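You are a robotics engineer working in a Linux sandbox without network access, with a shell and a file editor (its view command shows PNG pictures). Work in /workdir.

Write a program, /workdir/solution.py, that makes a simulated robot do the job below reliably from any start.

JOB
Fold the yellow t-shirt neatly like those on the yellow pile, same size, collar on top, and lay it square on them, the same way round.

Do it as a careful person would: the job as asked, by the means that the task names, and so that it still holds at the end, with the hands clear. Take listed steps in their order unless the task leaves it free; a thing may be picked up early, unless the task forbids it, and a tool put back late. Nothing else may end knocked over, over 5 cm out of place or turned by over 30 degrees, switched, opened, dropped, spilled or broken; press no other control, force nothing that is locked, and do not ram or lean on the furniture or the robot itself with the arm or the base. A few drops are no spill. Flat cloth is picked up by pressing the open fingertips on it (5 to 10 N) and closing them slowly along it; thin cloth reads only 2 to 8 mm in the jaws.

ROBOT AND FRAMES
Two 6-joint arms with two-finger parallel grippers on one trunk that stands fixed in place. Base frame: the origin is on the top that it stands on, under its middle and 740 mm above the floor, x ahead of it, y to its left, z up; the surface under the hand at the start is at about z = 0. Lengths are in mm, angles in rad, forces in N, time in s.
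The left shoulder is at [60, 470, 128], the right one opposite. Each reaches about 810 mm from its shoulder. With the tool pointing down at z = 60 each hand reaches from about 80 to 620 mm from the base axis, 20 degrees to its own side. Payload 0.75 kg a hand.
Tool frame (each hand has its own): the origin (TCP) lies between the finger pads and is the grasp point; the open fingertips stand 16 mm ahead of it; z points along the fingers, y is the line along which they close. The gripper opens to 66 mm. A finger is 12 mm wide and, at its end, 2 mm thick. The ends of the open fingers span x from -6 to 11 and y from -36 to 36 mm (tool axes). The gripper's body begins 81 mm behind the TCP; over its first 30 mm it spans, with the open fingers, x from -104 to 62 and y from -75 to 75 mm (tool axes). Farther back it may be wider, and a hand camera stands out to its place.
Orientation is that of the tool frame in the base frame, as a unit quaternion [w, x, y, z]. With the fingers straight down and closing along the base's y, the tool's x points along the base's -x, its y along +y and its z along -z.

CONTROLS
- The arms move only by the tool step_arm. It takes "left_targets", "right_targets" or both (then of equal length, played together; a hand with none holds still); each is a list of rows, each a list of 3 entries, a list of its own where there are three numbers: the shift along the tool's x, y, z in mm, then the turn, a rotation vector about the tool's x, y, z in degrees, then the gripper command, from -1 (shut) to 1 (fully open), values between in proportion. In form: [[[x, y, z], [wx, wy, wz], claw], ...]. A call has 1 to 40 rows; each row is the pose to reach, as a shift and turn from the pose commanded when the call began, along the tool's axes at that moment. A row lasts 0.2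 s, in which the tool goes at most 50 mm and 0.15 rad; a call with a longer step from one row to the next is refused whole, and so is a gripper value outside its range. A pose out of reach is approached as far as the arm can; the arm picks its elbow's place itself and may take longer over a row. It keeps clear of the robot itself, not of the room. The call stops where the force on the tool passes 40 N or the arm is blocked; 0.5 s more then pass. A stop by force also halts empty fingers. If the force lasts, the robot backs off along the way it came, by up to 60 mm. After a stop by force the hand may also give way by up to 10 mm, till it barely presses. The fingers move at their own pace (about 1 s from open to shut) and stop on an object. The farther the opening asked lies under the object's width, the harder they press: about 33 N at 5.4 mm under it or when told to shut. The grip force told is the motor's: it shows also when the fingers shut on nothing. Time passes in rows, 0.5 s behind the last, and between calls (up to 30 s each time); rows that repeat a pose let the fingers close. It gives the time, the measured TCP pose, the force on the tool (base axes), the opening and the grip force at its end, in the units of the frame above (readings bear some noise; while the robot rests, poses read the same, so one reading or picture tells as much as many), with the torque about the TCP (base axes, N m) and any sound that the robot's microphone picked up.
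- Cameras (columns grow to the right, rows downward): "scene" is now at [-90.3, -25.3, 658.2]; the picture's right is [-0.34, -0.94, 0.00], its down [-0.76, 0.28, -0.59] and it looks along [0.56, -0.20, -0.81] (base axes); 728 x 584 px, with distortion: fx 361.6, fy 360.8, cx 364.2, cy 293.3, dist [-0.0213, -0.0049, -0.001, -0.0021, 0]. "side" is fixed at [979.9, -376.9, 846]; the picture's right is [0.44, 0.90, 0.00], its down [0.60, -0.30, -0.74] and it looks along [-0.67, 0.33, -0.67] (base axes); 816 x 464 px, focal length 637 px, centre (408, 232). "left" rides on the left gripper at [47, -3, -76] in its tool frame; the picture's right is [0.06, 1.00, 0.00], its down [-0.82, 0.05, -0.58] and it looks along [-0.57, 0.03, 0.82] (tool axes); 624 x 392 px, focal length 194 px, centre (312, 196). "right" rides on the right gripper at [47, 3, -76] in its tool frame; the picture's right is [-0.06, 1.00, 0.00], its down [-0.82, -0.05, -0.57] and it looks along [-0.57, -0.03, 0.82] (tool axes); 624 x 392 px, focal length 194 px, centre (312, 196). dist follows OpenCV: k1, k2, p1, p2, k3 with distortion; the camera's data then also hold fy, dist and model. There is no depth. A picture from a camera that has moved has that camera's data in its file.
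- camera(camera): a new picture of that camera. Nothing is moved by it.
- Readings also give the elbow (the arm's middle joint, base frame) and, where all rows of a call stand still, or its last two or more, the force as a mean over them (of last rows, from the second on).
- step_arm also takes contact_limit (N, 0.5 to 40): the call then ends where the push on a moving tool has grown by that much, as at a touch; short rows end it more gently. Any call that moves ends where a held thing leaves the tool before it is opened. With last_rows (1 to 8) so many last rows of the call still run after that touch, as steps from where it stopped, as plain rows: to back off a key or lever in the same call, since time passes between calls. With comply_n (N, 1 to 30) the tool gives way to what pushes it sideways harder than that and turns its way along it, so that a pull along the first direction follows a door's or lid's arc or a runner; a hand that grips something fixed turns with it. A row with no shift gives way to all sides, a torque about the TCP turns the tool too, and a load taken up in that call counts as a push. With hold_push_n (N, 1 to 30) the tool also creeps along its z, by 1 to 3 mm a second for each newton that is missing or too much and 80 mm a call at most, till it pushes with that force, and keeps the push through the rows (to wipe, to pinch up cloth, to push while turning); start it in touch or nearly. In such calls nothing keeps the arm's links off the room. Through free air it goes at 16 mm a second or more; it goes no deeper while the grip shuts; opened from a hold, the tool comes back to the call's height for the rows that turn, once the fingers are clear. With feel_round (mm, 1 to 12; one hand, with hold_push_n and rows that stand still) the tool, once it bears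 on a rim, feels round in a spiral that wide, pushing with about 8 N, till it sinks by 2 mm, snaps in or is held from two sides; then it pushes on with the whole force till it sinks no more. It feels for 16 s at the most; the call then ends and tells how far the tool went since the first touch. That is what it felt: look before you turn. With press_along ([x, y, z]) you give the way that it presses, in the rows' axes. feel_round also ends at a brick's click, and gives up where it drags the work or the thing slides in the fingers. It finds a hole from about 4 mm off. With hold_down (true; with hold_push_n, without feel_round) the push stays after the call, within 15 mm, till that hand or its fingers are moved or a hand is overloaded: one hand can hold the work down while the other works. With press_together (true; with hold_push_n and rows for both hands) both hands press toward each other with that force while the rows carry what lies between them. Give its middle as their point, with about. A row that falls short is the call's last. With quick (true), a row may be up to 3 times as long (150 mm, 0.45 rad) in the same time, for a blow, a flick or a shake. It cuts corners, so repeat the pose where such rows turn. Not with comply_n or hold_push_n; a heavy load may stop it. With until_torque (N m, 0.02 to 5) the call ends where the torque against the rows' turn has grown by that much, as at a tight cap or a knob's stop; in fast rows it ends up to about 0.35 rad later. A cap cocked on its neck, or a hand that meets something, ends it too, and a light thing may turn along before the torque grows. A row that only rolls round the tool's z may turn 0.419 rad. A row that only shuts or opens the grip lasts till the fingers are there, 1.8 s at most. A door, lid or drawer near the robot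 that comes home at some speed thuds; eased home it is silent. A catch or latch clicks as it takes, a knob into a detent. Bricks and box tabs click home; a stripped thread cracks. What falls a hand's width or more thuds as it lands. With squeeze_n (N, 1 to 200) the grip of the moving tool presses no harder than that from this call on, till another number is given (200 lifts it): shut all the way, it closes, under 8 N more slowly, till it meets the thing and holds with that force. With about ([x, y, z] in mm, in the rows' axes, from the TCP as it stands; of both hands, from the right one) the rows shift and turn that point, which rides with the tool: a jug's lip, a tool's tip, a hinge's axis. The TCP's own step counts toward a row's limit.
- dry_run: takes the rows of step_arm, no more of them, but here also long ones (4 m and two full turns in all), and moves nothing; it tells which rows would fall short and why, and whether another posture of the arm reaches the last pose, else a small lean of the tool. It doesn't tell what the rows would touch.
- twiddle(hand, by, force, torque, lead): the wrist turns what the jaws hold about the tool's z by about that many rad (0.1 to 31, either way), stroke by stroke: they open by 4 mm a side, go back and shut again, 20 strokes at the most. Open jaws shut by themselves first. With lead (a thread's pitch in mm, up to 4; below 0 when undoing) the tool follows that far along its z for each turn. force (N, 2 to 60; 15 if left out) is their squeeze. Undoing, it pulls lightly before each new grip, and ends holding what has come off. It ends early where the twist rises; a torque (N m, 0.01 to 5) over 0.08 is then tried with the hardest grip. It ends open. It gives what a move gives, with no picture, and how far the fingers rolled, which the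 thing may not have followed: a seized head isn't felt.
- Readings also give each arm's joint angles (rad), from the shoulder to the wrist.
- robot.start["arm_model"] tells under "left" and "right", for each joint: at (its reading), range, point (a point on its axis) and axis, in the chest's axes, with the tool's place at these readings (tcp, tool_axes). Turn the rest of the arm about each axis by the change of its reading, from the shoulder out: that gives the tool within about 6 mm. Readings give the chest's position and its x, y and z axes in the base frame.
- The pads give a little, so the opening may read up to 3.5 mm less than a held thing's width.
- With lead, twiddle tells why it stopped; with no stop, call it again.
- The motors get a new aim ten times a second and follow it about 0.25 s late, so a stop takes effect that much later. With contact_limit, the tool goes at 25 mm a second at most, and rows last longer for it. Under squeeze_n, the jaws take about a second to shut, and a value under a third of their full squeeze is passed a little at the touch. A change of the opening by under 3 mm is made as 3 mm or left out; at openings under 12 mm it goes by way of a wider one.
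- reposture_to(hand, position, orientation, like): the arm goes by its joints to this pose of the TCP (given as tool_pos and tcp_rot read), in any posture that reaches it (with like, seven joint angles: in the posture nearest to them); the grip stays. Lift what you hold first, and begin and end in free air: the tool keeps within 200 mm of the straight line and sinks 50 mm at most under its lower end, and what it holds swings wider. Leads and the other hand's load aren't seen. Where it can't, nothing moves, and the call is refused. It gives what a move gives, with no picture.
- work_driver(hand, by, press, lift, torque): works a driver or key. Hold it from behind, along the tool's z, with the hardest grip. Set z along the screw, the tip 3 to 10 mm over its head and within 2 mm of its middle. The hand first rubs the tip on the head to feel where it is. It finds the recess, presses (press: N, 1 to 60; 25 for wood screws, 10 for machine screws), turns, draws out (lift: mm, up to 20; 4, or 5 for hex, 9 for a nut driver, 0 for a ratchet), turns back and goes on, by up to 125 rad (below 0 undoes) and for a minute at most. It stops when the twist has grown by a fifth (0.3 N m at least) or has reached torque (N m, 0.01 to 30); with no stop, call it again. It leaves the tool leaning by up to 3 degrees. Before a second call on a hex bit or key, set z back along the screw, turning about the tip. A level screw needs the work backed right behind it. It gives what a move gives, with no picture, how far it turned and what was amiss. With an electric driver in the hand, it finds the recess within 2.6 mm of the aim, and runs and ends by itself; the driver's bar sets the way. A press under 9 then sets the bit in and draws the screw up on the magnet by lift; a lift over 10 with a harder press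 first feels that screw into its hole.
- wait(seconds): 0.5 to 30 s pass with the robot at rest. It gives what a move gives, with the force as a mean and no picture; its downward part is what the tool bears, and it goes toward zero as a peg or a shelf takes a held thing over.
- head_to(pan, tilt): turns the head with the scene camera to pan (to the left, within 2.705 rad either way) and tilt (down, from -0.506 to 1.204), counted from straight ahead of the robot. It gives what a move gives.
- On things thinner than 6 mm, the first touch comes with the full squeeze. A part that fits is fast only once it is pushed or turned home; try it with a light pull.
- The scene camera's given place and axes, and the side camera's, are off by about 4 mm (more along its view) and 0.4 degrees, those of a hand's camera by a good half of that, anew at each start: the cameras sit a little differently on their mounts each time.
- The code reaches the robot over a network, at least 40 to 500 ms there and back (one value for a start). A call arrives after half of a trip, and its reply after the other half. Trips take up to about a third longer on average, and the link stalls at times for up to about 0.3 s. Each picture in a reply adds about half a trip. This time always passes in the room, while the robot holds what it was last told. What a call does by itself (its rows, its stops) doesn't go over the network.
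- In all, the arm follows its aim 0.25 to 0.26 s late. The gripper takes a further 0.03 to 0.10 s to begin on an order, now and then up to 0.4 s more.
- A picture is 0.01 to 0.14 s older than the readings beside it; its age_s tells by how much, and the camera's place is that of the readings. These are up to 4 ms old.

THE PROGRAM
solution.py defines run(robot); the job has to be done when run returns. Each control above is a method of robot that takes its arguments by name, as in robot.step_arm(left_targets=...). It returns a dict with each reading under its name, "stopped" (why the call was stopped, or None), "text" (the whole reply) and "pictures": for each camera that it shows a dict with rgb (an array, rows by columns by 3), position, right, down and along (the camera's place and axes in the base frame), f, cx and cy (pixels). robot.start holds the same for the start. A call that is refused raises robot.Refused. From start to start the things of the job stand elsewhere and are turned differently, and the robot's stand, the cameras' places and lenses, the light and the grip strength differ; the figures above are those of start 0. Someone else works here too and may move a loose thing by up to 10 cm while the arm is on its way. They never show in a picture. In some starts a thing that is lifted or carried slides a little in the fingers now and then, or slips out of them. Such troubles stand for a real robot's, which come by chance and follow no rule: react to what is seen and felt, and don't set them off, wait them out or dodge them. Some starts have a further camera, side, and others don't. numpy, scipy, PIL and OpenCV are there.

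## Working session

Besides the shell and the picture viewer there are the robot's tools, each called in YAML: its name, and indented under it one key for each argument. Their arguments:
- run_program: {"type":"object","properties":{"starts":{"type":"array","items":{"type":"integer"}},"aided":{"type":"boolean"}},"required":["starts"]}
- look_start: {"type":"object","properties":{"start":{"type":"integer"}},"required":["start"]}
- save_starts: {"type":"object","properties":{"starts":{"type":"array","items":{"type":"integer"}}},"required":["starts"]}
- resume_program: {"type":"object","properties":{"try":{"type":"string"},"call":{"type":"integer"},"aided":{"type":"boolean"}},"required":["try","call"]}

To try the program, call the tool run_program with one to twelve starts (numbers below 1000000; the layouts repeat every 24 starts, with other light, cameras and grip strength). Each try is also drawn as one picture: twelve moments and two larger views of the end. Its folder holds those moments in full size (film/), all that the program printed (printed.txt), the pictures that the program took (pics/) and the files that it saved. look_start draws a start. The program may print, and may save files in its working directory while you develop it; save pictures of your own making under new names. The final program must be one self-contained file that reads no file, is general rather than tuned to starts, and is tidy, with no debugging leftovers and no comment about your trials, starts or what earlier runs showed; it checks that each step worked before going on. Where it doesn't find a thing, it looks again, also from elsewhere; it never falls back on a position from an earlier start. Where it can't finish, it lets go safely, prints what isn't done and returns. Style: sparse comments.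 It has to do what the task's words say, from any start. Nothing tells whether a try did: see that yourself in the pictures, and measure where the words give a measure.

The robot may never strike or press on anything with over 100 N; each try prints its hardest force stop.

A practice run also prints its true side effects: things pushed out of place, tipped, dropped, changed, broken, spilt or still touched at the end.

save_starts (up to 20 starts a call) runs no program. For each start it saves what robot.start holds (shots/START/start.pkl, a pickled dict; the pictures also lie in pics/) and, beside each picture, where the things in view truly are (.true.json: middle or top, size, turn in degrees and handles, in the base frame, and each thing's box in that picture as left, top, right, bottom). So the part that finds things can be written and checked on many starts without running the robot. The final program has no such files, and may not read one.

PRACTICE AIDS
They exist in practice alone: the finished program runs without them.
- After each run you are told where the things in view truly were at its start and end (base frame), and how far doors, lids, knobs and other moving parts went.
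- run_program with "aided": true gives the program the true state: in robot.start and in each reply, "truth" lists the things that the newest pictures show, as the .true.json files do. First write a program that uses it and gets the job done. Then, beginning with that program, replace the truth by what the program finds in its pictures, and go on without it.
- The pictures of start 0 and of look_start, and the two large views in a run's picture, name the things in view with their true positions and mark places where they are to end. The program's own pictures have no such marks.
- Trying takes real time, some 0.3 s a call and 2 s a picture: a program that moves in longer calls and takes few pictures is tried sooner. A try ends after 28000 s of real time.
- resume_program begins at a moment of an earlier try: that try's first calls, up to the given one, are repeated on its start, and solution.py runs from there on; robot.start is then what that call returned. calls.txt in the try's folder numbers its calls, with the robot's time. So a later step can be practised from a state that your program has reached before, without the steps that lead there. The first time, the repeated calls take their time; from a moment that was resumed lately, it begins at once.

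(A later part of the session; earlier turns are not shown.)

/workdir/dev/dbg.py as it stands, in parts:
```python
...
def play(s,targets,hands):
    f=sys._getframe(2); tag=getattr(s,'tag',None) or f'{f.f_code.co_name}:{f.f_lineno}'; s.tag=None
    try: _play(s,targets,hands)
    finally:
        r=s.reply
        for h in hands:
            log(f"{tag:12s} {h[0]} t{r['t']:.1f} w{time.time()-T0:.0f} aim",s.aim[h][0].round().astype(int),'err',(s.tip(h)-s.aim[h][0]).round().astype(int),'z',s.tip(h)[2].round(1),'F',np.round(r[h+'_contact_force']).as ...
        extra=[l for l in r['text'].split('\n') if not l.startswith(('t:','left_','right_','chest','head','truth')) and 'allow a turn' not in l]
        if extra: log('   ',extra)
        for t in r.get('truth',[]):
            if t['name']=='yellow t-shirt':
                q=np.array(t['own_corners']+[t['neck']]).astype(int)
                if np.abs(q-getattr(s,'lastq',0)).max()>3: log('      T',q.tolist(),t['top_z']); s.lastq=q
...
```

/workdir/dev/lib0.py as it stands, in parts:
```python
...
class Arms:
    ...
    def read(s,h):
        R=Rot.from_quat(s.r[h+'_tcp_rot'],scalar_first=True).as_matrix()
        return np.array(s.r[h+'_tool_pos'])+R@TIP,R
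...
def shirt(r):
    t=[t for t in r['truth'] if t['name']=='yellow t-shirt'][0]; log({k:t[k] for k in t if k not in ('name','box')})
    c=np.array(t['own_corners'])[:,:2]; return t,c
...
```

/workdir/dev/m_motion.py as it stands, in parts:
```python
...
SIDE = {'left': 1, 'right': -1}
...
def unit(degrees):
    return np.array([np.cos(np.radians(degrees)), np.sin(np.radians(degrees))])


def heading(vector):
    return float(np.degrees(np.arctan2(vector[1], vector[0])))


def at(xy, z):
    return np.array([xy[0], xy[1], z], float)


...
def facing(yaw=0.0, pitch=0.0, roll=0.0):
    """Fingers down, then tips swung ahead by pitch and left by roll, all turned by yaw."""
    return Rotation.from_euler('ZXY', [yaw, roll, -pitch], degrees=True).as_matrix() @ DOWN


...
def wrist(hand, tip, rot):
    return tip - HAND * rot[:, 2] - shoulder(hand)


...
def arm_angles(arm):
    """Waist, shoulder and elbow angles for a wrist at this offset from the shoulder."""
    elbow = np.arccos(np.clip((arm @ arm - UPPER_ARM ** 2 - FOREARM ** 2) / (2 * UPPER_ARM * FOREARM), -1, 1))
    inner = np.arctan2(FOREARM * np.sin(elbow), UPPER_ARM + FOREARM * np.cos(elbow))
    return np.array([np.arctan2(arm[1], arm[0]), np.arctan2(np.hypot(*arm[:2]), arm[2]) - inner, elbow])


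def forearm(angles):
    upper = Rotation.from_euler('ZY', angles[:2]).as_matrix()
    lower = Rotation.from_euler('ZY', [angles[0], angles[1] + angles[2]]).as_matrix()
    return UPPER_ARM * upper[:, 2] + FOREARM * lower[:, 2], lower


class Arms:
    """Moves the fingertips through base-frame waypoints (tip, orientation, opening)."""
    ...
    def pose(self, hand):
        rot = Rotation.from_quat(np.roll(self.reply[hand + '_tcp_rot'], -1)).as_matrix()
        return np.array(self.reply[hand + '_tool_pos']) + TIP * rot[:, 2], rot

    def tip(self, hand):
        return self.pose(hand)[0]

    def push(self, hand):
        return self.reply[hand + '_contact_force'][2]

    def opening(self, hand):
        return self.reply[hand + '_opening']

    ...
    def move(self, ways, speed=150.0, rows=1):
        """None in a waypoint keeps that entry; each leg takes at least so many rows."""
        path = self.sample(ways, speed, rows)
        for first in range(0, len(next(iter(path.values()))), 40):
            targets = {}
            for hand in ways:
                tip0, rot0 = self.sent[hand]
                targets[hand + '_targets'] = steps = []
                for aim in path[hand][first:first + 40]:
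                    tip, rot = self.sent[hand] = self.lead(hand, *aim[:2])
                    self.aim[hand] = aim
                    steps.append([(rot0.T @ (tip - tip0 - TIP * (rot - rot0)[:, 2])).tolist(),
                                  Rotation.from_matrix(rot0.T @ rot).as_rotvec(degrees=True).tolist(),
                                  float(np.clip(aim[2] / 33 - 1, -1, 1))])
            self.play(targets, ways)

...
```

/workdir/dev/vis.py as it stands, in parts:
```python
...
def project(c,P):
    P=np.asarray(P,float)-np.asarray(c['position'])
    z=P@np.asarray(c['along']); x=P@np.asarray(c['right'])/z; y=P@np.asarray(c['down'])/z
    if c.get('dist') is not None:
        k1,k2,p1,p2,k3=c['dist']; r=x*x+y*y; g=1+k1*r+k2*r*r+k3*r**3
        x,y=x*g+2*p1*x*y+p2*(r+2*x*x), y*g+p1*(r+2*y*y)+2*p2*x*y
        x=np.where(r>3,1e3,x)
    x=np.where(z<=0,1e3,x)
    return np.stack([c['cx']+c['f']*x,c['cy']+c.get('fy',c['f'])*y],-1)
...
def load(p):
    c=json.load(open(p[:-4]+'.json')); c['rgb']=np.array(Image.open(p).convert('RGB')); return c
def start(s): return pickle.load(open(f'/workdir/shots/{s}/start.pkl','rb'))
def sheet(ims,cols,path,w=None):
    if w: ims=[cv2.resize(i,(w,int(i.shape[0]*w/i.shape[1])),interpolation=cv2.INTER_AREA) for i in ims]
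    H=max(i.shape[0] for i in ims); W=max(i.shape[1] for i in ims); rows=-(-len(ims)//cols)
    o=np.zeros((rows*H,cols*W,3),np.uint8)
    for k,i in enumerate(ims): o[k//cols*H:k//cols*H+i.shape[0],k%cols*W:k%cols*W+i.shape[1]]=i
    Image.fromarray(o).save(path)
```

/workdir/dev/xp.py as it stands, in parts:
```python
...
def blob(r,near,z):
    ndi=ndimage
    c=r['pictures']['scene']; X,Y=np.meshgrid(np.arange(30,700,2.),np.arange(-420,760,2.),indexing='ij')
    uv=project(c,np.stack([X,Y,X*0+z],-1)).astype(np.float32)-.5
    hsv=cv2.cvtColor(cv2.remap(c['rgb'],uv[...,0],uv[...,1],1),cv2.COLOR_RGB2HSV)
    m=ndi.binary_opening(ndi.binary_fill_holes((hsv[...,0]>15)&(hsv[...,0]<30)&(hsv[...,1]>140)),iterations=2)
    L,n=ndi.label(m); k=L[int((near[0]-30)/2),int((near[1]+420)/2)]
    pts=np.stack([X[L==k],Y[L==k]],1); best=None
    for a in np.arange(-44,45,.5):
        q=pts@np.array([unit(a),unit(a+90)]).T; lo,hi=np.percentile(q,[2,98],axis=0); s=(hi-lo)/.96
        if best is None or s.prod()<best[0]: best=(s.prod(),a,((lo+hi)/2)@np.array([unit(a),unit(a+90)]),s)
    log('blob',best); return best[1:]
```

View /workdir/tmp/a.png

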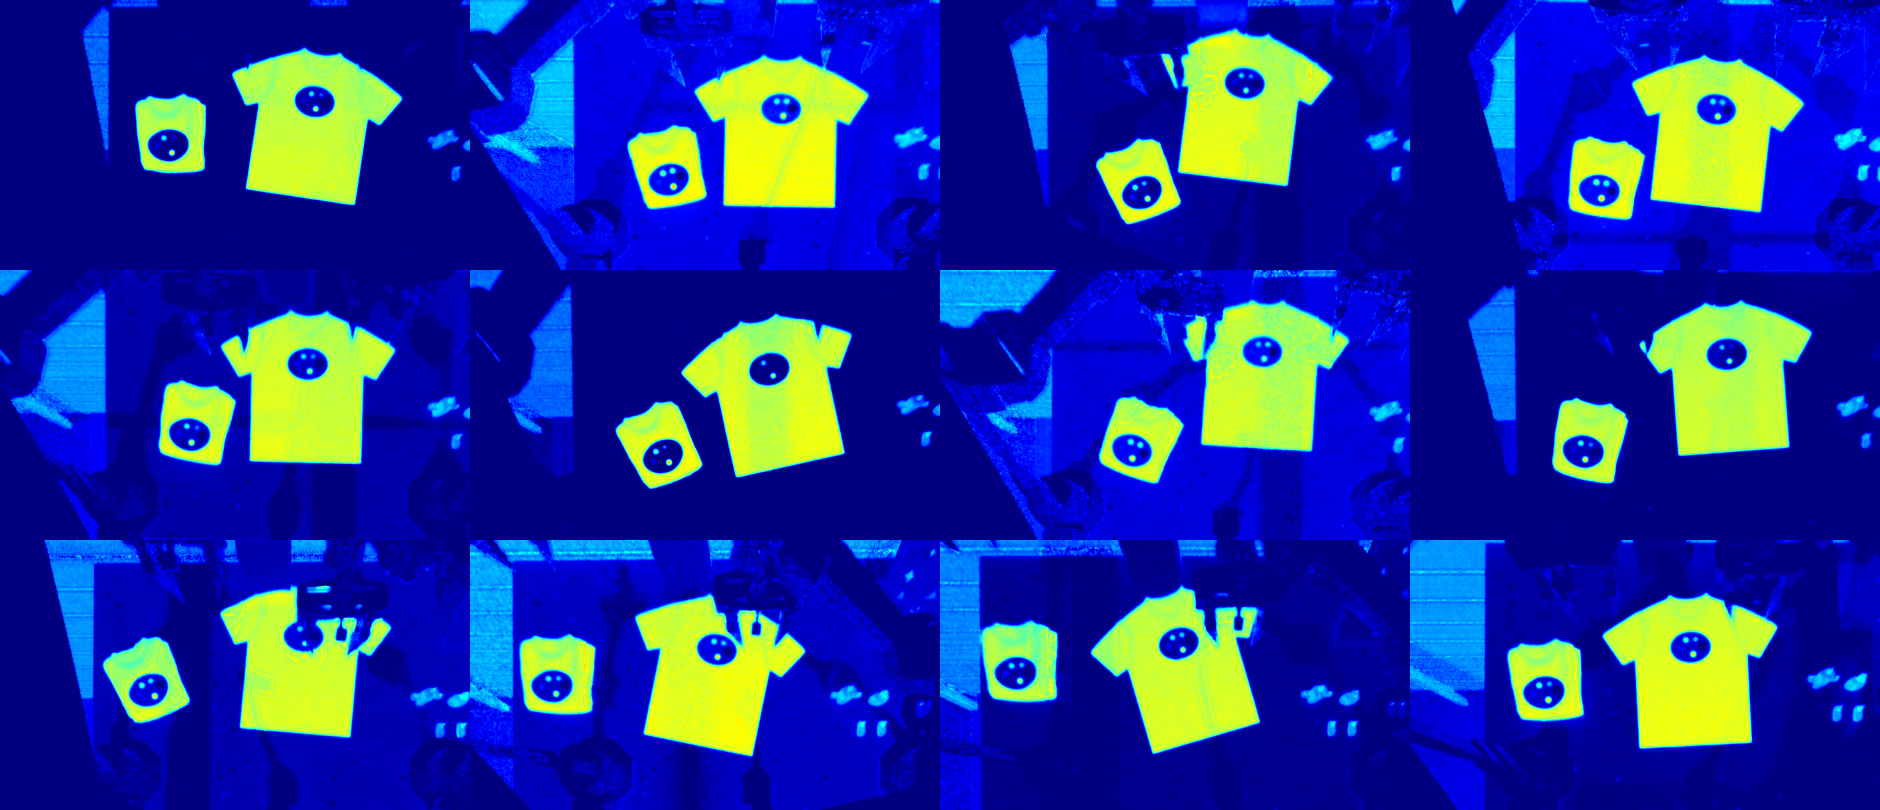

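```bash
cd /workdir && cat > dev/m_vision.py <<'E'


CELL = 2.0
GRID = np.stack(np.meshgrid(np.arange(-40, 760, CELL), np.arange(-900, 900, CELL), indexing='ij'), -1)

# Half the outline of a flat t-shirt: distance from the hem, distance from the middle line.
HALF_OUTLINE = np.array([[0, 0], [0, 166], [260, 166], [247, 203], [346, 252], [400, 171], [428, 95], [436, 68],
                         [450, 55], [438, 30], [435, 0]], float)


class Frame:
    """A place and a heading on the table."""

    def __init__(self, origin, yaw):
        self.origin, self.yaw = np.array(origin, float), float(yaw)
        self.axes = np.array([unit(yaw), unit(yaw + 90)])

    def __call__(self, along, across=0.0):
        return self.origin + np.array([along, across]) @ self.axes

    def local(self, points):
        return (points - self.origin) @ self.axes.T

    def toward(self, other, part):
        return Frame(self.origin + part * (other.origin - self.origin), self.yaw + part * (other.yaw - self.yaw))


def project(camera, points):
    rays = points - np.asarray(camera['position'])
    depth = np.maximum(rays @ np.asarray(camera['along']), 1.0)
    x, y = rays @ np.asarray(camera['right']) / depth, rays @ np.asarray(camera['down']) / depth
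    k1, k2, p1, p2, k3 = camera.get('dist', np.zeros(5))
    r = np.minimum(x * x + y * y, 3.0)
    gain = 1 + k1 * r + k2 * r ** 2 + k3 * r ** 3
    x, y = x * gain + 2 * p1 * x * y + p2 * (r + 2 * x * x), y * gain + p1 * (r + 2 * y * y) + 2 * p2 * x * y
    return np.stack([camera['cx'] + camera['f'] * x, camera['cy'] + camera.get('fy', camera['f']) * y], -1) - 0.5


def yellow_map(camera, height):
    """Which cells of the grid, laid at this height, show yellow cloth."""
    pixels = project(camera, np.dstack([GRID, np.full(GRID.shape[:2], height)])).astype(np.float32)
    smooth = cv2.GaussianBlur(np.asarray(camera['rgb'], np.float32), (0, 0), 0.6)
    red, green, blue = cv2.split(cv2.remap(smooth, pixels, None, cv2.INTER_LINEAR))
    return ndimage.binary_opening(np.minimum(red, green) - blue > 0.32 * (red + 8))


class Patch:
    """One piece of yellow cloth as seen from above."""

    def __init__(self, cells):
        self.cells = ndimage.binary_fill_holes(cells)
        self.points = GRID[self.cells]
        self.area = len(self.points) * CELL ** 2
        self.middle = self.points.mean(0)
        self.edge = GRID[self.cells & ~ndimage.binary_erosion(self.cells)]
        holes, count = ndimage.label(ndimage.binary_fill_holes(self.cells & ~cells))
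        motif = max((GRID[holes == k + 1] for k in range(count)), key=len, default=[])
        self.motif = motif.mean(0) if len(motif) * CELL ** 2 > 3000 else None

    def box(self, yaw, spread=25):
        """The tightest rectangle turned about like yaw: its centred frame and its length and width."""
        best = None
        for angle in yaw + np.arange(-spread, spread + 0.1, 0.5):
            frame = Frame(self.middle, angle)
            low, high = np.percentile(frame.local(self.points[::3]), [2, 98], axis=0)
            if best is None or np.prod(high - low) < best[0]:
                best = np.prod(high - low), Frame(frame(*(low + high) / 2), angle), (high - low) / 0.96
        return best[1:]


def patches(camera, height):
    """The yellow pieces in view, largest first; pieces that touch are parted at their neck."""
    cells = yellow_map(camera, height)
    parts, count = ndimage.label(ndimage.binary_fill_holes(cells))
    found = []
    for k in np.flatnonzero(np.bincount(parts.ravel())[1:] * CELL ** 2 > 15000) + 1:
        depth = ndimage.distance_transform_edt(parts == k) * CELL
        cores, count = ndimage.label(depth > 0.5 * depth.max())
        if count > 1:
            owner = cores[tuple(ndimage.distance_transform_edt(cores == 0, return_indices=True)[1])]
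            found += [Patch(cells & (parts == k) & (owner == j + 1)) for j in range(count)]
        else:
            found.append(Patch(cells & (parts == k)))
    return sorted(found, key=lambda patch: -patch.area)


def outline_points():
    half = np.concatenate([np.linspace(a, b, int(np.linalg.norm(b - a) / 8) + 1, endpoint=False)
                           for a, b in zip(HALF_OUTLINE, HALF_OUTLINE[1:])])
    return np.vstack([half, half * [1, -1]])


def fit_shirt(patch, yaws, across=(-np.inf, np.inf)):
    """The frame at the middle of the hem, fitted by the outline within across, and the share that matches."""
    model = outline_points()
    model = model[(model[:, 1] > across[0]) & (model[:, 1] < across[1])]
    gap = (ndimage.distance_transform_edt(~patch.cells) - ndimage.distance_transform_edt(patch.cells)) * CELL

    def misfit(pose):
        points = pose[:2] + model @ Frame(pose[:2], pose[2]).axes
        return ndimage.map_coordinates(gap, ((points - GRID[0, 0]) / CELL).T, order=1, mode='nearest')

    middle = [225.0, np.clip(across, -166, 166).mean()]
    fits = [optimize.least_squares(misfit, [*Frame(patch.middle, yaw + 180)(*middle), yaw], loss='soft_l1',
                                   f_scale=3.0, x_scale=[4, 4, 1], max_nfev=40) for yaw in yaws]
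    best = min(fits, key=lambda fit: fit.cost)
    return Frame(best.x[:2], (best.x[2] + 180) % 360 - 180), float(np.mean(np.abs(best.fun) < 10))
E
cat > dev/tv.py <<'E'
import sys,time,json; sys.path.insert(0,'/workdir/dev')
import vis
exec(open('/workdir/dev/m_motion.py').read()+open('/workdir/dev/m_vision.py').read())
def truth(s):
    T={}
    for cam in ('scene','side','left','right'):
        try:
            for t in json.load(open(f'/workdir/shots/{s}/pics/000_{cam}.true.json'))['things']: T[t['name']+str(t['centre'][2]>20)]=t
        except Exception as e: pass
    return T['yellow t-shirtFalse'],T['folded yellow t-shirtTrue'],T.get('folded yellow t-shirtFalse')
E
cd dev && python3 - <<'E'
from tv import *
np.set_printoptions(precision=1,suppress=True)
img=np.zeros((1000,1900,3),np.uint8)
for s in range(12):
    c=vis.start(s)['pictures']['scene']; t,p,p2=truth(s); t0=time.time()
    ps=patches(c,3); f,q=fit_shirt(ps[0],range(-180,180,45)); dt=time.time()-t0
    o=np.array(t['own_corners'])[:2,:2].mean(0); ty=heading(np.array(t['neck'][:2])-o)
    print(s,len(ps),'shirt err',f.origin-o,round(f.yaw-ty,1),round(q,2),'motif',f.local(ps[0].motif) if ps[0].motif is not None else None,round(dt,2),end=' | ')
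    for e in f.local(ps[0].edge): img[int(950-e[0]*2),int(550-e[1]*2)]=(255,255,0)
    P=patches(c,42)[1]; F=Frame(p['centre'][:2],p['yaw']+90); b,sz=P.box(0,44)
    print('pile motif',F.local(P.motif),'box',F.local(b.origin),round(b.yaw-F.yaw,1),sz,'lower',F.local(np.array(p2['centre'][:2])),p2['yaw']-p['yaw'])
    col=tuple(int(v) for v in np.random.randint(80,255,3))
    for e in F.local(P.edge)-F.local(P.motif): cv2.circle(img,(int(1480-e[1]*3),int(600-e[0]*3)),1,col)
for e in outline_points(): cv2.circle(img,(int(550-e[1]*2),int(950-e[0]*2)),2,(255,0,0),-1)
vis.sheet([img],1,'/workdir/tmp/a.png')
E
```

```text
0 2 shirt err [-9.8  0.6] -0.2 0.98 motif [295.5   0.4] 0.34 | pile motif [-50.9  -5.2] box [-22.9 -14.6] -1.5 [204.1 183.3] lower [12.7 -6.7] -2.0
1 2 shirt err [-1.9  6.5] 0.2 1.0 motif [292.8  -0.2] 0.2 | pile motif [-45.2   7.3] box [-13.6   1.2] 0.0 [209.2 180.9] lower [13.8 -2.4] -3.0
2 2 shirt err [-8.9  1.6] -0.9 0.85 motif [292.1   3.4] 0.31 | pile motif [-52.3   0.9] box [-21.9  -4. ] 0.0 [204.7 178. ] lower [10.4 -8.8] -2.0
3 2 shirt err [-2.5  6. ] -0.2 1.0 motif [293.4   0.2] 0.2 | pile motif [-41.8   3.3] box [-7.7 -5.9] -1.5 [206.5 187.7] lower [ 11.1 -14.6] -2.0
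4 2 shirt err [5.1 1.4] -0.3 0.98 motif [293.8  -0.4] 0.2 | pile motif [-37.9   3. ] box [-4.6 -7.2] -0.5 [206.6 186.7] lower [ 10.1 -12.6] -3.0
5 2 shirt err [6.3 3.5] 0.6 0.99 motif [294.3  -0.5] 0.2 | pile motif [-40.1   4.9] box [-9.5  1. ] 0.0 [209.2 177. ] lower [  9.5 -10.2] -3.0
6 2 shirt err [-11.7  -7.2] -2.1 0.75 motif [292.6   6.1] 0.2 | pile motif [-44.9 -12.6] box [-10.9 -23.6] -1.5 [203.1 185.1] lower [ 8.6 -6.6] -3.0
7 2 shirt err [-1.2  1.9] 0.2 0.96 motif [294.    0.1] 0.2 | pile motif [-47.2  -0.4] box [-16.6  -8.5] -0.5 [208.9 182.9] lower [ 3.3 -6.5] -1.0
8 4 shirt err [159.  189.5] -85.0 0.08 motif None 0.26 | pile motif [-52.6  -4.1] box [-28.4 -10.7] -1.5 [206.3 178.6] lower [ 8.6 -9.8] -3.0
9 2 shirt err [-2.4 -6.6] 0.1 0.92 motif [294.    1.4] 0.23 | pile motif [-47.5 -10.5] box [-18.7 -26. ] -1.5 [205.9 195. ] lower [10.7 -7.4] -3.0
10 2 shirt err [ 3.1 -5.8] -0.0 0.88 motif [294.4  -0.2] 0.2 | pile motif [-41.   -4.2] box [-13.7 -18.7] -1.5 [207.9 196.8] lower [13.7 -5. ] -2.0
11 2 shirt err [-3.8 -8.5] -0.2 0.98 motif [293.8   0.2] 0.21 | pile motif [-48.5  -4.9] box [-20.2 -16.3] -1.5 [210. 189.] lower [12.7 -2.8] -3.0
```

View /workdir/tmp/a.png

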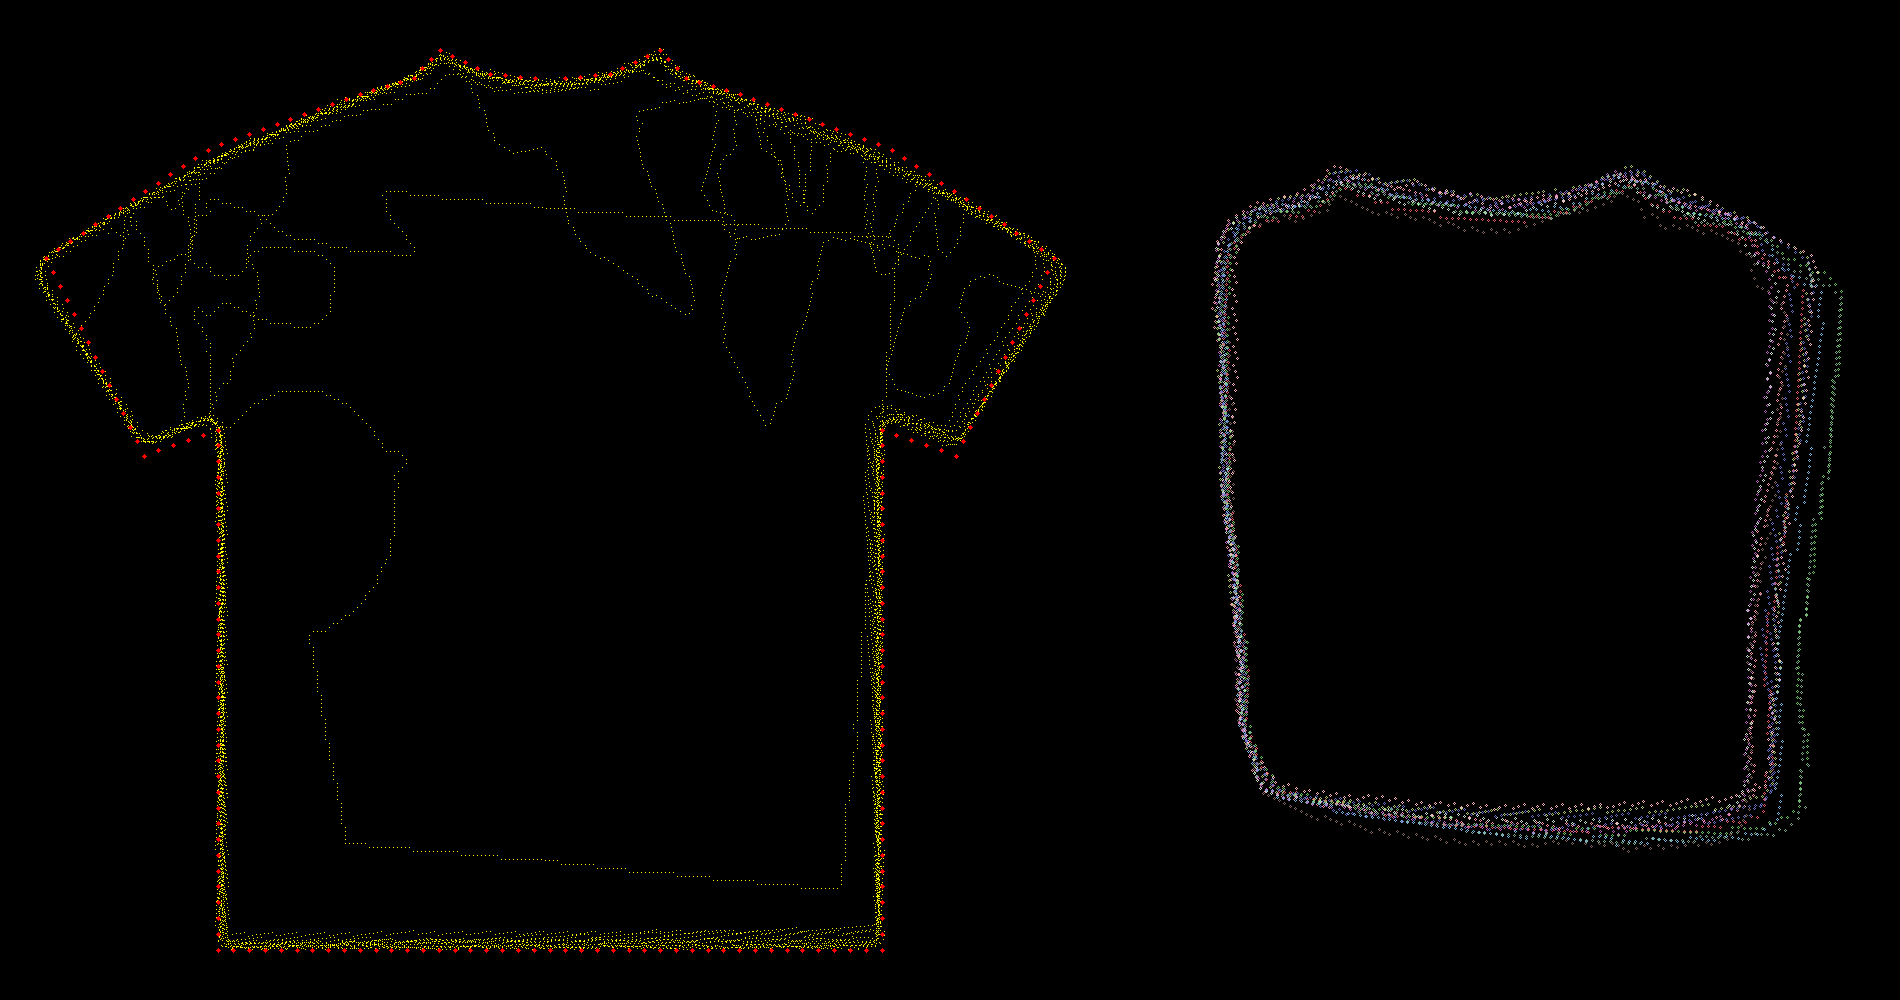

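```bash
cd /workdir
python3 - <<'E'
import re
p='/workdir/dev/m_vision.py'; s=open(p).read()
s=s.replace("""[[0, 0], [0, 166], [260, 166], [247, 203], [346, 252], [400, 171], [428, 95], [436, 68],
                         [450, 55], [438, 30], [435, 0]]""","""[[0, 0], [0, 165], [264, 166], [252, 204], [342, 257], [391, 171], [424, 95], [434, 68],
                         [447, 55], [435, 30], [432, 0]]""")
open(p,'w').write(s)
E
cat > dev/m_task.py <<'E'


PILE_TOP = 42.0
FOLD_LINE = 84.0
CROSS_FOLD = 208.0
PINCH_GAP = 54.0


class Job:
    def __init__(self, robot):
        self.robot = robot
        self.arms = Arms(robot)
        self.pan = None

    def picture(self, pan=0.0):
        if pan != self.pan:
            self.robot.head_to(pan=pan, tilt=1.0)
            self.pan = pan
        return self.robot.camera(camera='scene')['pictures']['scene']

    def park(self):
        aim = self.arms.aim
        self.arms.move({hand: [(at(aim[hand][0], max(110, aim[hand][0][2])), None, None),
                               (at((aim[hand][0][:2] + [290, 300 * side]) / 2, 220), None, None),
                               (at((290, 300 * side), 290), facing(), 36)] for hand, side in SIDE.items()}, 200)

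    def press(self, spots, force):
        arms = self.arms
        rest = {hand: arms.push(hand) for hand in spots}
        depth = dict.fromkeys(spots, -6.0)
        todo = list(spots)
        for _ in range(7):
            arms.move({hand: [(at(spots[hand], depth[hand]), None, None)] for hand in todo}, 50)
            lack = {hand: force + rest[hand] - arms.push(hand) for hand in spots}
            todo = [hand for hand in spots if lack[hand] > 2 and depth[hand] > -30]
            if not todo:
                break
            for hand in todo:
                depth[hand] -= float(np.clip(1.3 * lack[hand], 2, 10))

    def touch(self, grips, gap, force):
        self.arms.move({hand: [(at(spot, 90), rot, gap), (at(spot, 22), rot, gap)]
                        for hand, (spot, rot) in grips.items()}, 180)
        self.picture()
        self.press({hand: spot for hand, (spot, _) in grips.items()}, force)

    def pinch(self, grips, force):
        self.touch(grips, PINCH_GAP, force)
        self.arms.move({hand: [(None, None, 0)] for hand in grips}, rows=2)

    def slide(self, shirt, goal):
        def grips(frame):
            return {hand: (frame(45, 115 * side), facing(frame.yaw - 90, 15 * side)) for hand, side in SIDE.items()}

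        arms = self.arms
        self.touch(grips(shirt), 30, 8)
        arms.move({hand: [(at(spot, arms.aim[hand][0][2]), rot, None)] for hand, (spot, rot) in grips(goal).items()}, 70)
        self.park()

    def fold_side(self, shirt, side, shift):
        far, near = ('left', 'right')[::side]
        along = {far: 375.0, near: 30.0}
        rots = {far: facing(shirt.yaw, 24), near: facing(shirt.yaw)}
        self.pinch({hand: (shirt(along[hand], side * FOLD_LINE), rots[hand]) for hand in along}, 12)
        rots[far] = facing(shirt.yaw, 24, -20 * side)

        def carry(stations, speed, gap=None):
            ways = {far: [], near: []}
            for out_far, z_far, out_near, z_near in stations:
                span = along[far] - along[near]
                slack = (span - np.sqrt((span + 4) ** 2 - (out_far - out_near) ** 2 - (z_far - z_near) ** 2)) / 2
                ways[far].append((at(shirt(along[far] - slack, side * (FOLD_LINE + out_far)), z_far), rots[far], gap))
                ways[near].append((at(shirt(along[near] + slack, side * (FOLD_LINE + out_near)), z_near), rots[near], gap))
            self.arms.move(ways, speed)

        carry([(-10, 40, -10, 40), (shift - 150, 175, shift - 105, 120)], 120)
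        carry([(shift - 140, 145, shift - 105, 85), (shift - 105, 95, shift - 100, 45)], 90)
        carry([(shift - 55, 45, shift - 55, 25), (shift, 10, shift, 10)], 90)
        carry([(shift, 10, shift, 10)], 90, 22)
        carry([(shift + 15, 70, shift + 15, 70)], 100)
        self.park()

    def fold_across(self, line, goal):
        def grips(frame):
            return {hand: (frame(0, 52 * side), facing(frame.yaw - 90, 30 if side > 0 else -25))
                    for hand, side in SIDE.items()}

        def carry(stations, gap=None):
            self.arms.move({hand: [(at(grips(frame)[hand][0], z), grips(frame)[hand][1], gap) for frame, z in stations]
                            for hand in SIDE}, 120)

        self.arms.move({hand: [(at(line(0, 130 * SIDE[hand]), 160), rot, PINCH_GAP)]
                        for hand, (_, rot) in grips(line).items()}, 200)
        self.pinch(grips(line), 13)
        top = Frame(line(105), line.yaw)
        carry([(Frame(line(5), line.yaw), 35), (top, 172)])
        carry([(top.toward(goal, 0.3), 170)])
        carry([(top.toward(goal, 0.55), 125), (goal, 14)])
        carry([(goal, 14)], 30)
        back = Frame(goal(-30), goal.yaw)
        carry([(back, 32), (back, 90)])
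        self.park()

    def scoop(self, bundle, skew, depth):
        """bundle is the frame at the clamp point."""
        arms, hand = self.arms, 'left'
        rot = facing(bundle.yaw + skew - 90, 0, -55)
        way = Frame(bundle.origin, bundle.yaw + skew)
        lower = 34 * rot[:, 1] * np.sign(rot[2, 1])
        arms.move({hand: [(at(way(depth + 45), 90) + lower, rot, 66), (at(way(depth + 25), 16) + lower, rot, 66)]}, 180)
        self.picture()
        rest, z = arms.push(hand), 4.0
        while z > -25:
            z -= 4
            arms.move({hand: [(at(way(depth + 25), z) + lower, rot, 66)]}, 50)
            if arms.push(hand) - rest > 2.5:
                break
        arms.move({hand: [(at(way(depth - 25), z) + lower, rot, 66)]}, 50)
        arms.move({hand: [(at(way(0), z) + lower, rot, 66)]}, 50)
        arms.move({hand: [(at(way(0), 14), rot, 0)]}, 50, rows=6)
        arms.move({hand: [(None, None, 0)]}, rows=2)

    def lay(self, bundle, goal, skew, hang):
        arms, hand = self.arms, 'left'

        def flat(frame):
            return facing(frame.yaw + skew - 90, 0, -52)

        def upright(frame):
            return facing(frame.yaw - 90, skew)

        clear = hang + PILE_TOP + 40
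        arms.move({hand: [(at(bundle(-0.2 * hang), 0.5 * hang), None, None), (at(bundle(-0.6 * hang), clear), upright(bundle), None)]}, 120)
        arms.move({hand: [(at(goal(-hang - 10), clear), upright(goal), None)]}, 130)
        arms.move({hand: [(at(goal(-hang), PILE_TOP + hang + 10), upright(goal), None),
                          (at(goal(-0.45 * hang), PILE_TOP + 0.65 * hang), flat(goal), None)]}, 100)
        arms.move({hand: [(at(goal(0), PILE_TOP + 14), flat(goal), None)]}, 100)
        way = Frame(goal.origin, goal.yaw + skew)
        arms.move({hand: [(at(way(0), PILE_TOP + 20), None, 30)]}, rows=4)
        arms.move({hand: [(at(way(110), PILE_TOP + 22), None, None), (at(way(115), PILE_TOP + 110), None, None)]}, 100)
        self.park()
E
cat > dev/dbg.py <<'E'


import time, json, sys
T0=time.time(); LOG=open('log.txt','w'); HOV=open('hover.txt','w'); CAMS={}
np.set_printoptions(precision=1,suppress=True)
def log(*a): print(*a,file=LOG,flush=True)
Frame.__repr__=lambda s:f'<{s.origin} {s.yaw:.1f}>'
_play=Arms.play
def play(s,targets,hands):
    f=sys._getframe(2)
    if f.f_code.co_name=='carry': f=f.f_back
    tag=f.f_code.co_name
    try: _play(s,targets,hands)
    finally:
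        r=s.reply
        log(f"{tag} t{r['t']:.1f} w{time.time()-T0:.0f}",*[f"| {h[0]} {s.aim[h][0].round().astype(int)} e{(s.tip(h)-s.aim[h][0]).round().astype(int)} F{np.round(r[h+'_contact_force']).astype(int)} op {r[h+'_opening']} {r[h+'_gripper_force']:.0f}" for h in hands],r['stopped'] or '')
        extra=[l for l in r['text'].split('\n') if not l.startswith(('t:','left_','right_','chest','head','truth')) and 'allow a turn' not in l]
        if extra: log('   ',extra)
        for t in r.get('truth',[]):
            if t['name']=='yellow t-shirt':
                q=np.array(t['own_corners']+[t['neck']]).astype(int)
                if np.abs(q-getattr(s,'lastq',0)).max()>3: log('      T',q.tolist(),t['top_z']); s.lastq=q
    for c in CAMS.get(tag,()):
        try: s.robot.camera(camera=c)
        except s.robot.Refused: pass
Arms.play=play
_picture=Job.picture
def picture(s,*a,**k):
    c=_picture(s,*a,**k); s.n=getattr(s,'n',0)+1
    import pickle; pickle.dump((sys._getframe(1).f_code.co_name,c,{h:s.arms.pose(h)+(s.arms.opening(h),) for h in SIDE}),open(f'view{s.n:02d}.pkl','wb'))
    return c
Job.picture=picture
def resumed(robot):
    if 'left_tool_pos' not in robot.start: robot.start=robot.wait(seconds=0.5)
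    return Job(robot)
E
cat > dev/mk.sh <<'E'
cd /workdir; cat dev/m_motion.py dev/m_vision.py dev/m_task.py dev/dbg.py dev/$1.py > solution.py; python3 -m py_compile solution.py
E
cat > dev/fake.py <<'E'
import sys; sys.path.insert(0,'/workdir/dev')
import vis
exec(''.join(open(f'/workdir/dev/m_{n}.py').read() for n in ('motion','vision','task')))
np.set_printoptions(precision=0,suppress=True,linewidth=200)
class Fake:
    class Refused(Exception): pass
    def __init__(s,n=1):
        s.start=vis.start(n); s.r=dict(s.start); s.stat={}
        s.p={h:(np.array(s.r[h+'_tool_pos']),Rotation.from_quat(np.roll(s.r[h+'_tcp_rot'],-1)).as_matrix()) for h in SIDE}
    def head_to(s,**k): return s.r
    def camera(s,camera): return s.start
    def step_arm(s,quick=False,**k):
        f=sys._getframe(3)
        while f.f_code.co_name in ('carry','press','touch','pinch'): f=f.f_back
        for h in SIDE:
            p0,R0=s.p[h]; last=None
            for d,w,g in k.get(h+'_targets',[]):
                p=p0+R0@d; R=R0@Rotation.from_rotvec(w,degrees=True).as_matrix(); s.p[h]=(p,R)
                arm=wrist(h,p+16*R[:,2],R); a=arm_angles(arm); e=Rotation.from_matrix(forearm(a)[1].T@R).as_euler('ZYZ')
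                q=np.degrees(np.r_[a,e]); dq=0 if last is None else np.abs(q-last).max(); last=q
                s.stat.setdefault((f.f_code.co_name,h),[]).append(np.r_[q,np.linalg.norm(arm),dq,quick])
                s.r[h+'_tool_pos']=p; s.r[h+'_tcp_rot']=np.roll(Rotation.from_matrix(R).as_quat(),1); s.r[h+'_opening']=max(7,g*33+33)
                s.r[h+'_contact_force']=[0,0,max(0,-(p+16*R[:,2])[2]+abs(R[2,1])*(g*33+33)/2)]
        return s.r
    def report(s,all=False):
        for k,v in s.stat.items():
            v=np.array(v); lo,hi=v.min(0),v.max(0)
            bad=hi[1]>79 or hi[2]>160 or max(-lo[3],hi[3],-lo[5],hi[5])>170 or hi[4]>122 or lo[4]<12 or hi[7]>25
            if all or bad: print('BAD' if bad else '   ',k,len(v),lo[:7],hi)
        s.stat={}
E
cd dev && python3 - <<'E'
from fake import *
R=Fake(); J=Job(R); J.park()
J.slide(Frame((228,-26),-7),Frame((110,-80),0)); R.report(1)
J.slide(Frame((144,174),-12),Frame((110,80),0)); R.report(1)
J.fold_side(Frame((110,-80),0),1,53); R.report(1)
J.fold_side(Frame((110,0),0),-1,0); R.report(1)
J.fold_across(Frame((318,-27),0),Frame((145,-50),8)); R.report(1)
b=Frame(Frame((145,-50),8)(130),8)
J.scoop(b,30,80); R.report(1)
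for p in [(350,330,3),(215,247,23),(213,255,-8),(248,255,-19),(331,404,26),(374,592,4)]:
    J.scoop(b,30,80); R.stat={}; print(p)
    J.lay(b,Frame(Frame(p[:2],p[2])(40),p[2]),30,155); R.report(1)
E
```

```text
    ('park', 'left') 29 [-76.  -5.  54.  -8.  43. -53. 408.] [-36.  32.  95.   0. 104.  34. 540.   9.   0.]
    ('park', 'right') 29 [ 36. -14.  62.  -0.  37.  36. 264.] [ 67.  18. 128.  11. 104. 153. 520.   9.   0.]
    ('slide', 'left') 30 [-76.  -1.  80. -15.  37. -32. 395.] [-39.  33.  99.  -0. 100.  52. 464.   7.   0.]
    ('slide', 'right') 30 [ 38.  -1.  80.   1.  27.  45. 248.] [ 67.  22. 132.  14. 101. 147. 466.   8.   0.]
    ('slide', 'left') 28 [-67. -14.  82. -24.  27. -30. 225.] [-37.   9. 137.  -0. 100.  81. 459.   8.   0.]
BAD ('slide', 'right') 28 [  40.    0.   66.   -0.   37. -179.  396.] [ 79.  45.  98.   6. 101. 179. 507. 351.   0.]
    ('park', 'left') 21 [-67. -14.  77. -11.  37. -36. 266.] [-36.   1. 128.   0. 104.  45. 475.   9.   0.]
    ('park', 'right') 21 [ 36.  -2.  77.   0.  43.  36. 407.] [ 76.  25.  96.   9. 104. 164. 475.   9.   0.]
    ('fold_side', 'left') 49 [-56.   3.  26.   1.  31. -62. 476.] [-39.  67.  76.  21.  99. -39. 591.  10.   0.]
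    ('fold_side', 'right') 49 [ 42.  -1.  39.  -0.  63.  42. 449.] [ 82.  55.  84.   0. 101.  82. 571.   6.   0.]
    ('park', 'left') 13 [-44.  -2.  68.  -0.  45. -51. 425.] [-36.  35.  91.   5. 104. -36. 503.   9.   0.]
    ('park', 'right') 13 [ 36.  -2.  32.  -0.  89.  36. 469.] [ 82.  54.  79.   0. 104.  82. 583.  12.   0.]
    ('fold_side', 'left') 51 [-82.  -0.  26.  -0.  68. -82. 462.] [-42.  62.  81.   0. 101. -42. 590.  13.   0.]
    ('fold_side', 'right') 51 [ 38.   1.  26. -23.  28.  38. 468.] [ 54.  58.  79.  -1.  99.  61. 590.  11.   0.]
    ('park', 'left') 14 [-82.  -2.  26.  -0.  89. -82. 470.] [-36.  55.  78.   0. 104. -36. 590.  11.   1.]
    ('park', 'right') 14 [ 36.  -2.  73.  -3.  42.  36. 418.] [ 42.  32.  93.   0. 104.  48. 486.   9.   1.]
    ('fold_across', 'left') 56 [-85.  -2.  51. -35.  19. -32. 372.] [-38.  40. 104.   4. 100.  65. 548.   9.   0.]
    ('fold_across', 'right') 57 [ 36.  -0.  58.   2.  25.  43. 299.] [ 75.  34. 121.  30. 102. 146. 529.   7.   0.]
    ('park', 'left') 20 [-85. -12.  77. -13.  36. -36. 369.] [-36.  17. 105.   2. 104.  26. 475.   7.   0.]
    ('park', 'right') 20 [ 36. -13.  77.   0.  42.  36. 337.] [ 75.   1. 112.  20. 104. 148. 475.   8.   0.]
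    ('scoop', 'left') 35 [-50.   2.  46. -57.  76. -32. 468.] [-34.  61.  79.  -5. 100.  27. 559.  10.   0.]
(350, 330, 3)
BAD ('lay', 'left') 59 [-76. -27.  26. -57.  60.   7. 316.] [  2.  64. 117.  -4. 134.  78. 591.   8.   0.]
BAD ('park', 'left') 16 [-37.  -2.  26. -35. 102. -36. 467.] [  2.  59.  79.  -0. 134.  46. 591.  13.   0.]
    ('park', 'right') 16 [ 36.  -4.  77.   0.  90.  36. 419.] [ 36.  -1.  93.   0. 104.  36. 475.   5.   0.]
(215, 247, 23)
    ('lay', 'left') 54 [-91. -27.  61. -57.  58. -26. 287.] [  3.  56. 124.  13. 100.  55. 522.  11.   0.]
    ('park', 'left') 12 [-37.  -4.  77. -42.  98. -36. 398.] [  3.  17.  98.  -0. 107.  46. 475.   9.   0.]
    ('park', 'right') 12 [ 36.  -3.  77.   0.  90.  36. 419.] [ 36.  -1.  93.   0. 104.  36. 475.   8.   0.]
(213, 255, -8)
    ('lay', 'left') 57 [-76. -40.  61. -57.  59.   7. 285.] [-14.  56. 124.  -4. 116.  59. 522.   8.   0.]
    ('park', 'left') 15 [-37.  -2.  70. -34. 103. -36. 464.] [-14.  35.  80.  -0. 122.  51. 498.   8.   0.]
    ('park', 'right') 15 [ 36.  -3.  77.   0.  90.  36. 419.] [ 36.  -1.  93.   0. 104.  36. 475.   8.   0.]
(248, 255, -19)
BAD ('lay', 'left') 58 [-76. -34.  46. -57.  60.   7. 297.] [-19.  56. 121.  -4. 127.  77. 558.   8.   0.]
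BAD ('park', 'left') 17 [-37.  -2.  46. -31. 103. -36. 472.] [-18.  49.  78.  -0. 129.  52. 558.   8.   0.]
    ('park', 'right') 17 [ 36.  -4.  77.   0.  90.  36. 419.] [ 36.  -1.  93.   0. 104.  36. 475.   6.   0.]
(331, 404, 26)
    ('lay', 'left') 60 [-76. -37.  59. -57.  58.   7. 291.] [ 22.  56. 123.  -4. 120.  60. 528.  11.   0.]
    ('park', 'left') 14 [-37.  -4.  59. -38.  99. -36. 442.] [ 22.  42.  86.  -0. 120.  51. 528.  10.   0.]
    ('park', 'right') 14 [ 36.  -4.  77.   0.  90.  36. 419.] [ 36.  -1.  93.   0. 104.  36. 475.   5.   0.]
(374, 592, 4)
BAD ('lay', 'left') 69 [-76. -29.  26. -57.  59.   7. 332.] [ 51.  69. 114.  -4. 131. 134. 591.  11.   1.]
    ('park', 'left') 15 [-37.  -4.  26. -17.  97. -36. 448.] [ 29.  52.  85.  -0. 115.  75. 590.  15.   0.]
    ('park', 'right') 15 [ 36.  -4.  77.   0.  90.  36. 419.] [ 36.  -1.  93.   0. 104.  36. 475.   3.   0.]
```

```bash
cd /workdir && python3 - <<'E'
p='/workdir/dev/m_task.py'; s=open(p).read()
s=s.replace("facing(frame.yaw - 90, 15 * side)) for hand","facing(frame.yaw)) for hand")
s=s.replace("[(at(way(110), PILE_TOP + 22), None, None), (at(way(115), PILE_TOP + 110), None, None)]","[(at(way(105), PILE_TOP + 20), facing(way.yaw - 90, 0, -38), None), (at(way(110), PILE_TOP + 100), facing(way.yaw - 90, 0, -15), None)]")
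open(p,'w').write(s)
E
cat > dev/f2.py <<'E'
def run(robot):
    CAMS.update(fold_side=['scene'],fold_across=['side'],scoop=['left'],lay=['side'])
    J=Job(robot); J.park()
    def see(z=3): return patches(J.picture(0.15),z)
    pile=patches(J.picture(0.15),42)[1]; pb,ps=pile.box(0,44); P=Frame(Frame(pile.motif,pb.yaw+1)(44),pb.yaw+1); log('pile',P,ps)
    def mine(z=3): return max(see(z),key=lambda p:np.linalg.norm(p.middle-P.origin))
    s,q=fit_shirt(mine(),[-30,0,30]); log('shirt',s,q)
    J.slide(s,Frame((110,-80),0))
    s,q=fit_shirt(mine(),[0]); log('shirt',s,q)
    if q<.85 or s.origin[0]>150: return
    J.fold_side(s,1,-s(200)[1]-27)
    p=mine(); s,q=fit_shirt(p,[0],(-300,60)); log('half',s,q,s.local(p.motif),[s.local(p.points)[abs(s.local(p.points)[:,0]-u)<15,1].max().round() for u in (30,120,210,300,390)])
    if q<.8: return
    J.fold_side(s,-1,0)
    p=mine(10); b,sz=p.box(0); s=Frame(b(b.local(p.motif)[0]-294),b.yaw); L=s.local(p.points)
    log('strip',b,sz,b.local(p.motif),[(L[abs(L[:,0]-u)<15,1].min().round(),L[abs(L[:,0]-u)<15,1].max().round()) for u in (30,120,210,300,390)])
    if sz[1]>205: return
    J.fold_across(Frame(s(CROSS_FOLD),s.yaw),Frame((145,-50),8))
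    p=mine(15); b,sz=p.box(8); log('bundle',b,sz,b.local(p.motif))
    if sz[1]>220: return
    c=Frame(b(b.local(p.motif)[0]+70),b.yaw)
    J.scoop(c,30,92)
    J.lay(c,Frame(P(-44+70),P.yaw),30,155)
    J.picture(0.15); robot.camera(camera='side')
E
bash dev/mk.sh f2
```

```text
(no output)
```

run_program:
  starts: [2]
  aided: true

```text
start 2: the program ran to its end; ended at 146 s after 102 calls; force stops 0; side effects: none; picture: runs/011_start2/film.png
truly, at the start (base frame, mm): yellow t-shirt middle [458.0, -56.0, 2.0], its own corners (two of the hem, then the upper outer ends) [[250.0, 139.0, 2.0], [207.0, -191.0, 2.0], [540.0, -321.0, 3.0], [605.0, 178.0, 3.0]], the middle of its top edge [657.0, -81.0, 4.0], 100% lying open; folded yellow t-shirt middle [215.0, 247.0, 31.0], turned -67.0 degrees; folded yellow t-shirt middle [228.0, 243.0, 10.0], turned -69.0 degrees; wooden chest middle [324.0, -455.0, 39.0], turned -90.0 degrees; wooden foot middle [239.0, -510.0, 17.0], turned -90.0 degrees; wooden pelvis middle [325.0, -560.0, 27.0], turned -90.0 degrees; wooden foot middle [239.0, -570.0, 17.0], turned -90.0 degrees
truly, at the end (base frame, mm): yellow t-shirt middle [168.0, 222.0, 56.0], its own corners (two of the hem, then the upper outer ends) [[206.0, 216.0, 43.0], [162.0, 174.0, 46.0], [214.0, 290.0, 67.0], [234.0, 232.0, 54.0]], the middle of its top edge [246.0, 275.0, 44.0], 26% lying open; folded yellow t-shirt middle [215.0, 247.0, 31.0], turned -67.0 degrees; folded yellow t-shirt middle [228.0, 243.0, 10.0], turned -69.0 degrees; wooden chest middle [324.0, -455.0, 39.0], turned -90.0 degrees; wooden foot middle [239.0, -510.0, 17.0], turned -90.0 degrees; wooden pelvis middle [325.0, -560.0, 27.0], turned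 -90.0 degrees; wooden foot middle [239.0, -570.0, 17.0], turned -90.0 degrees
```

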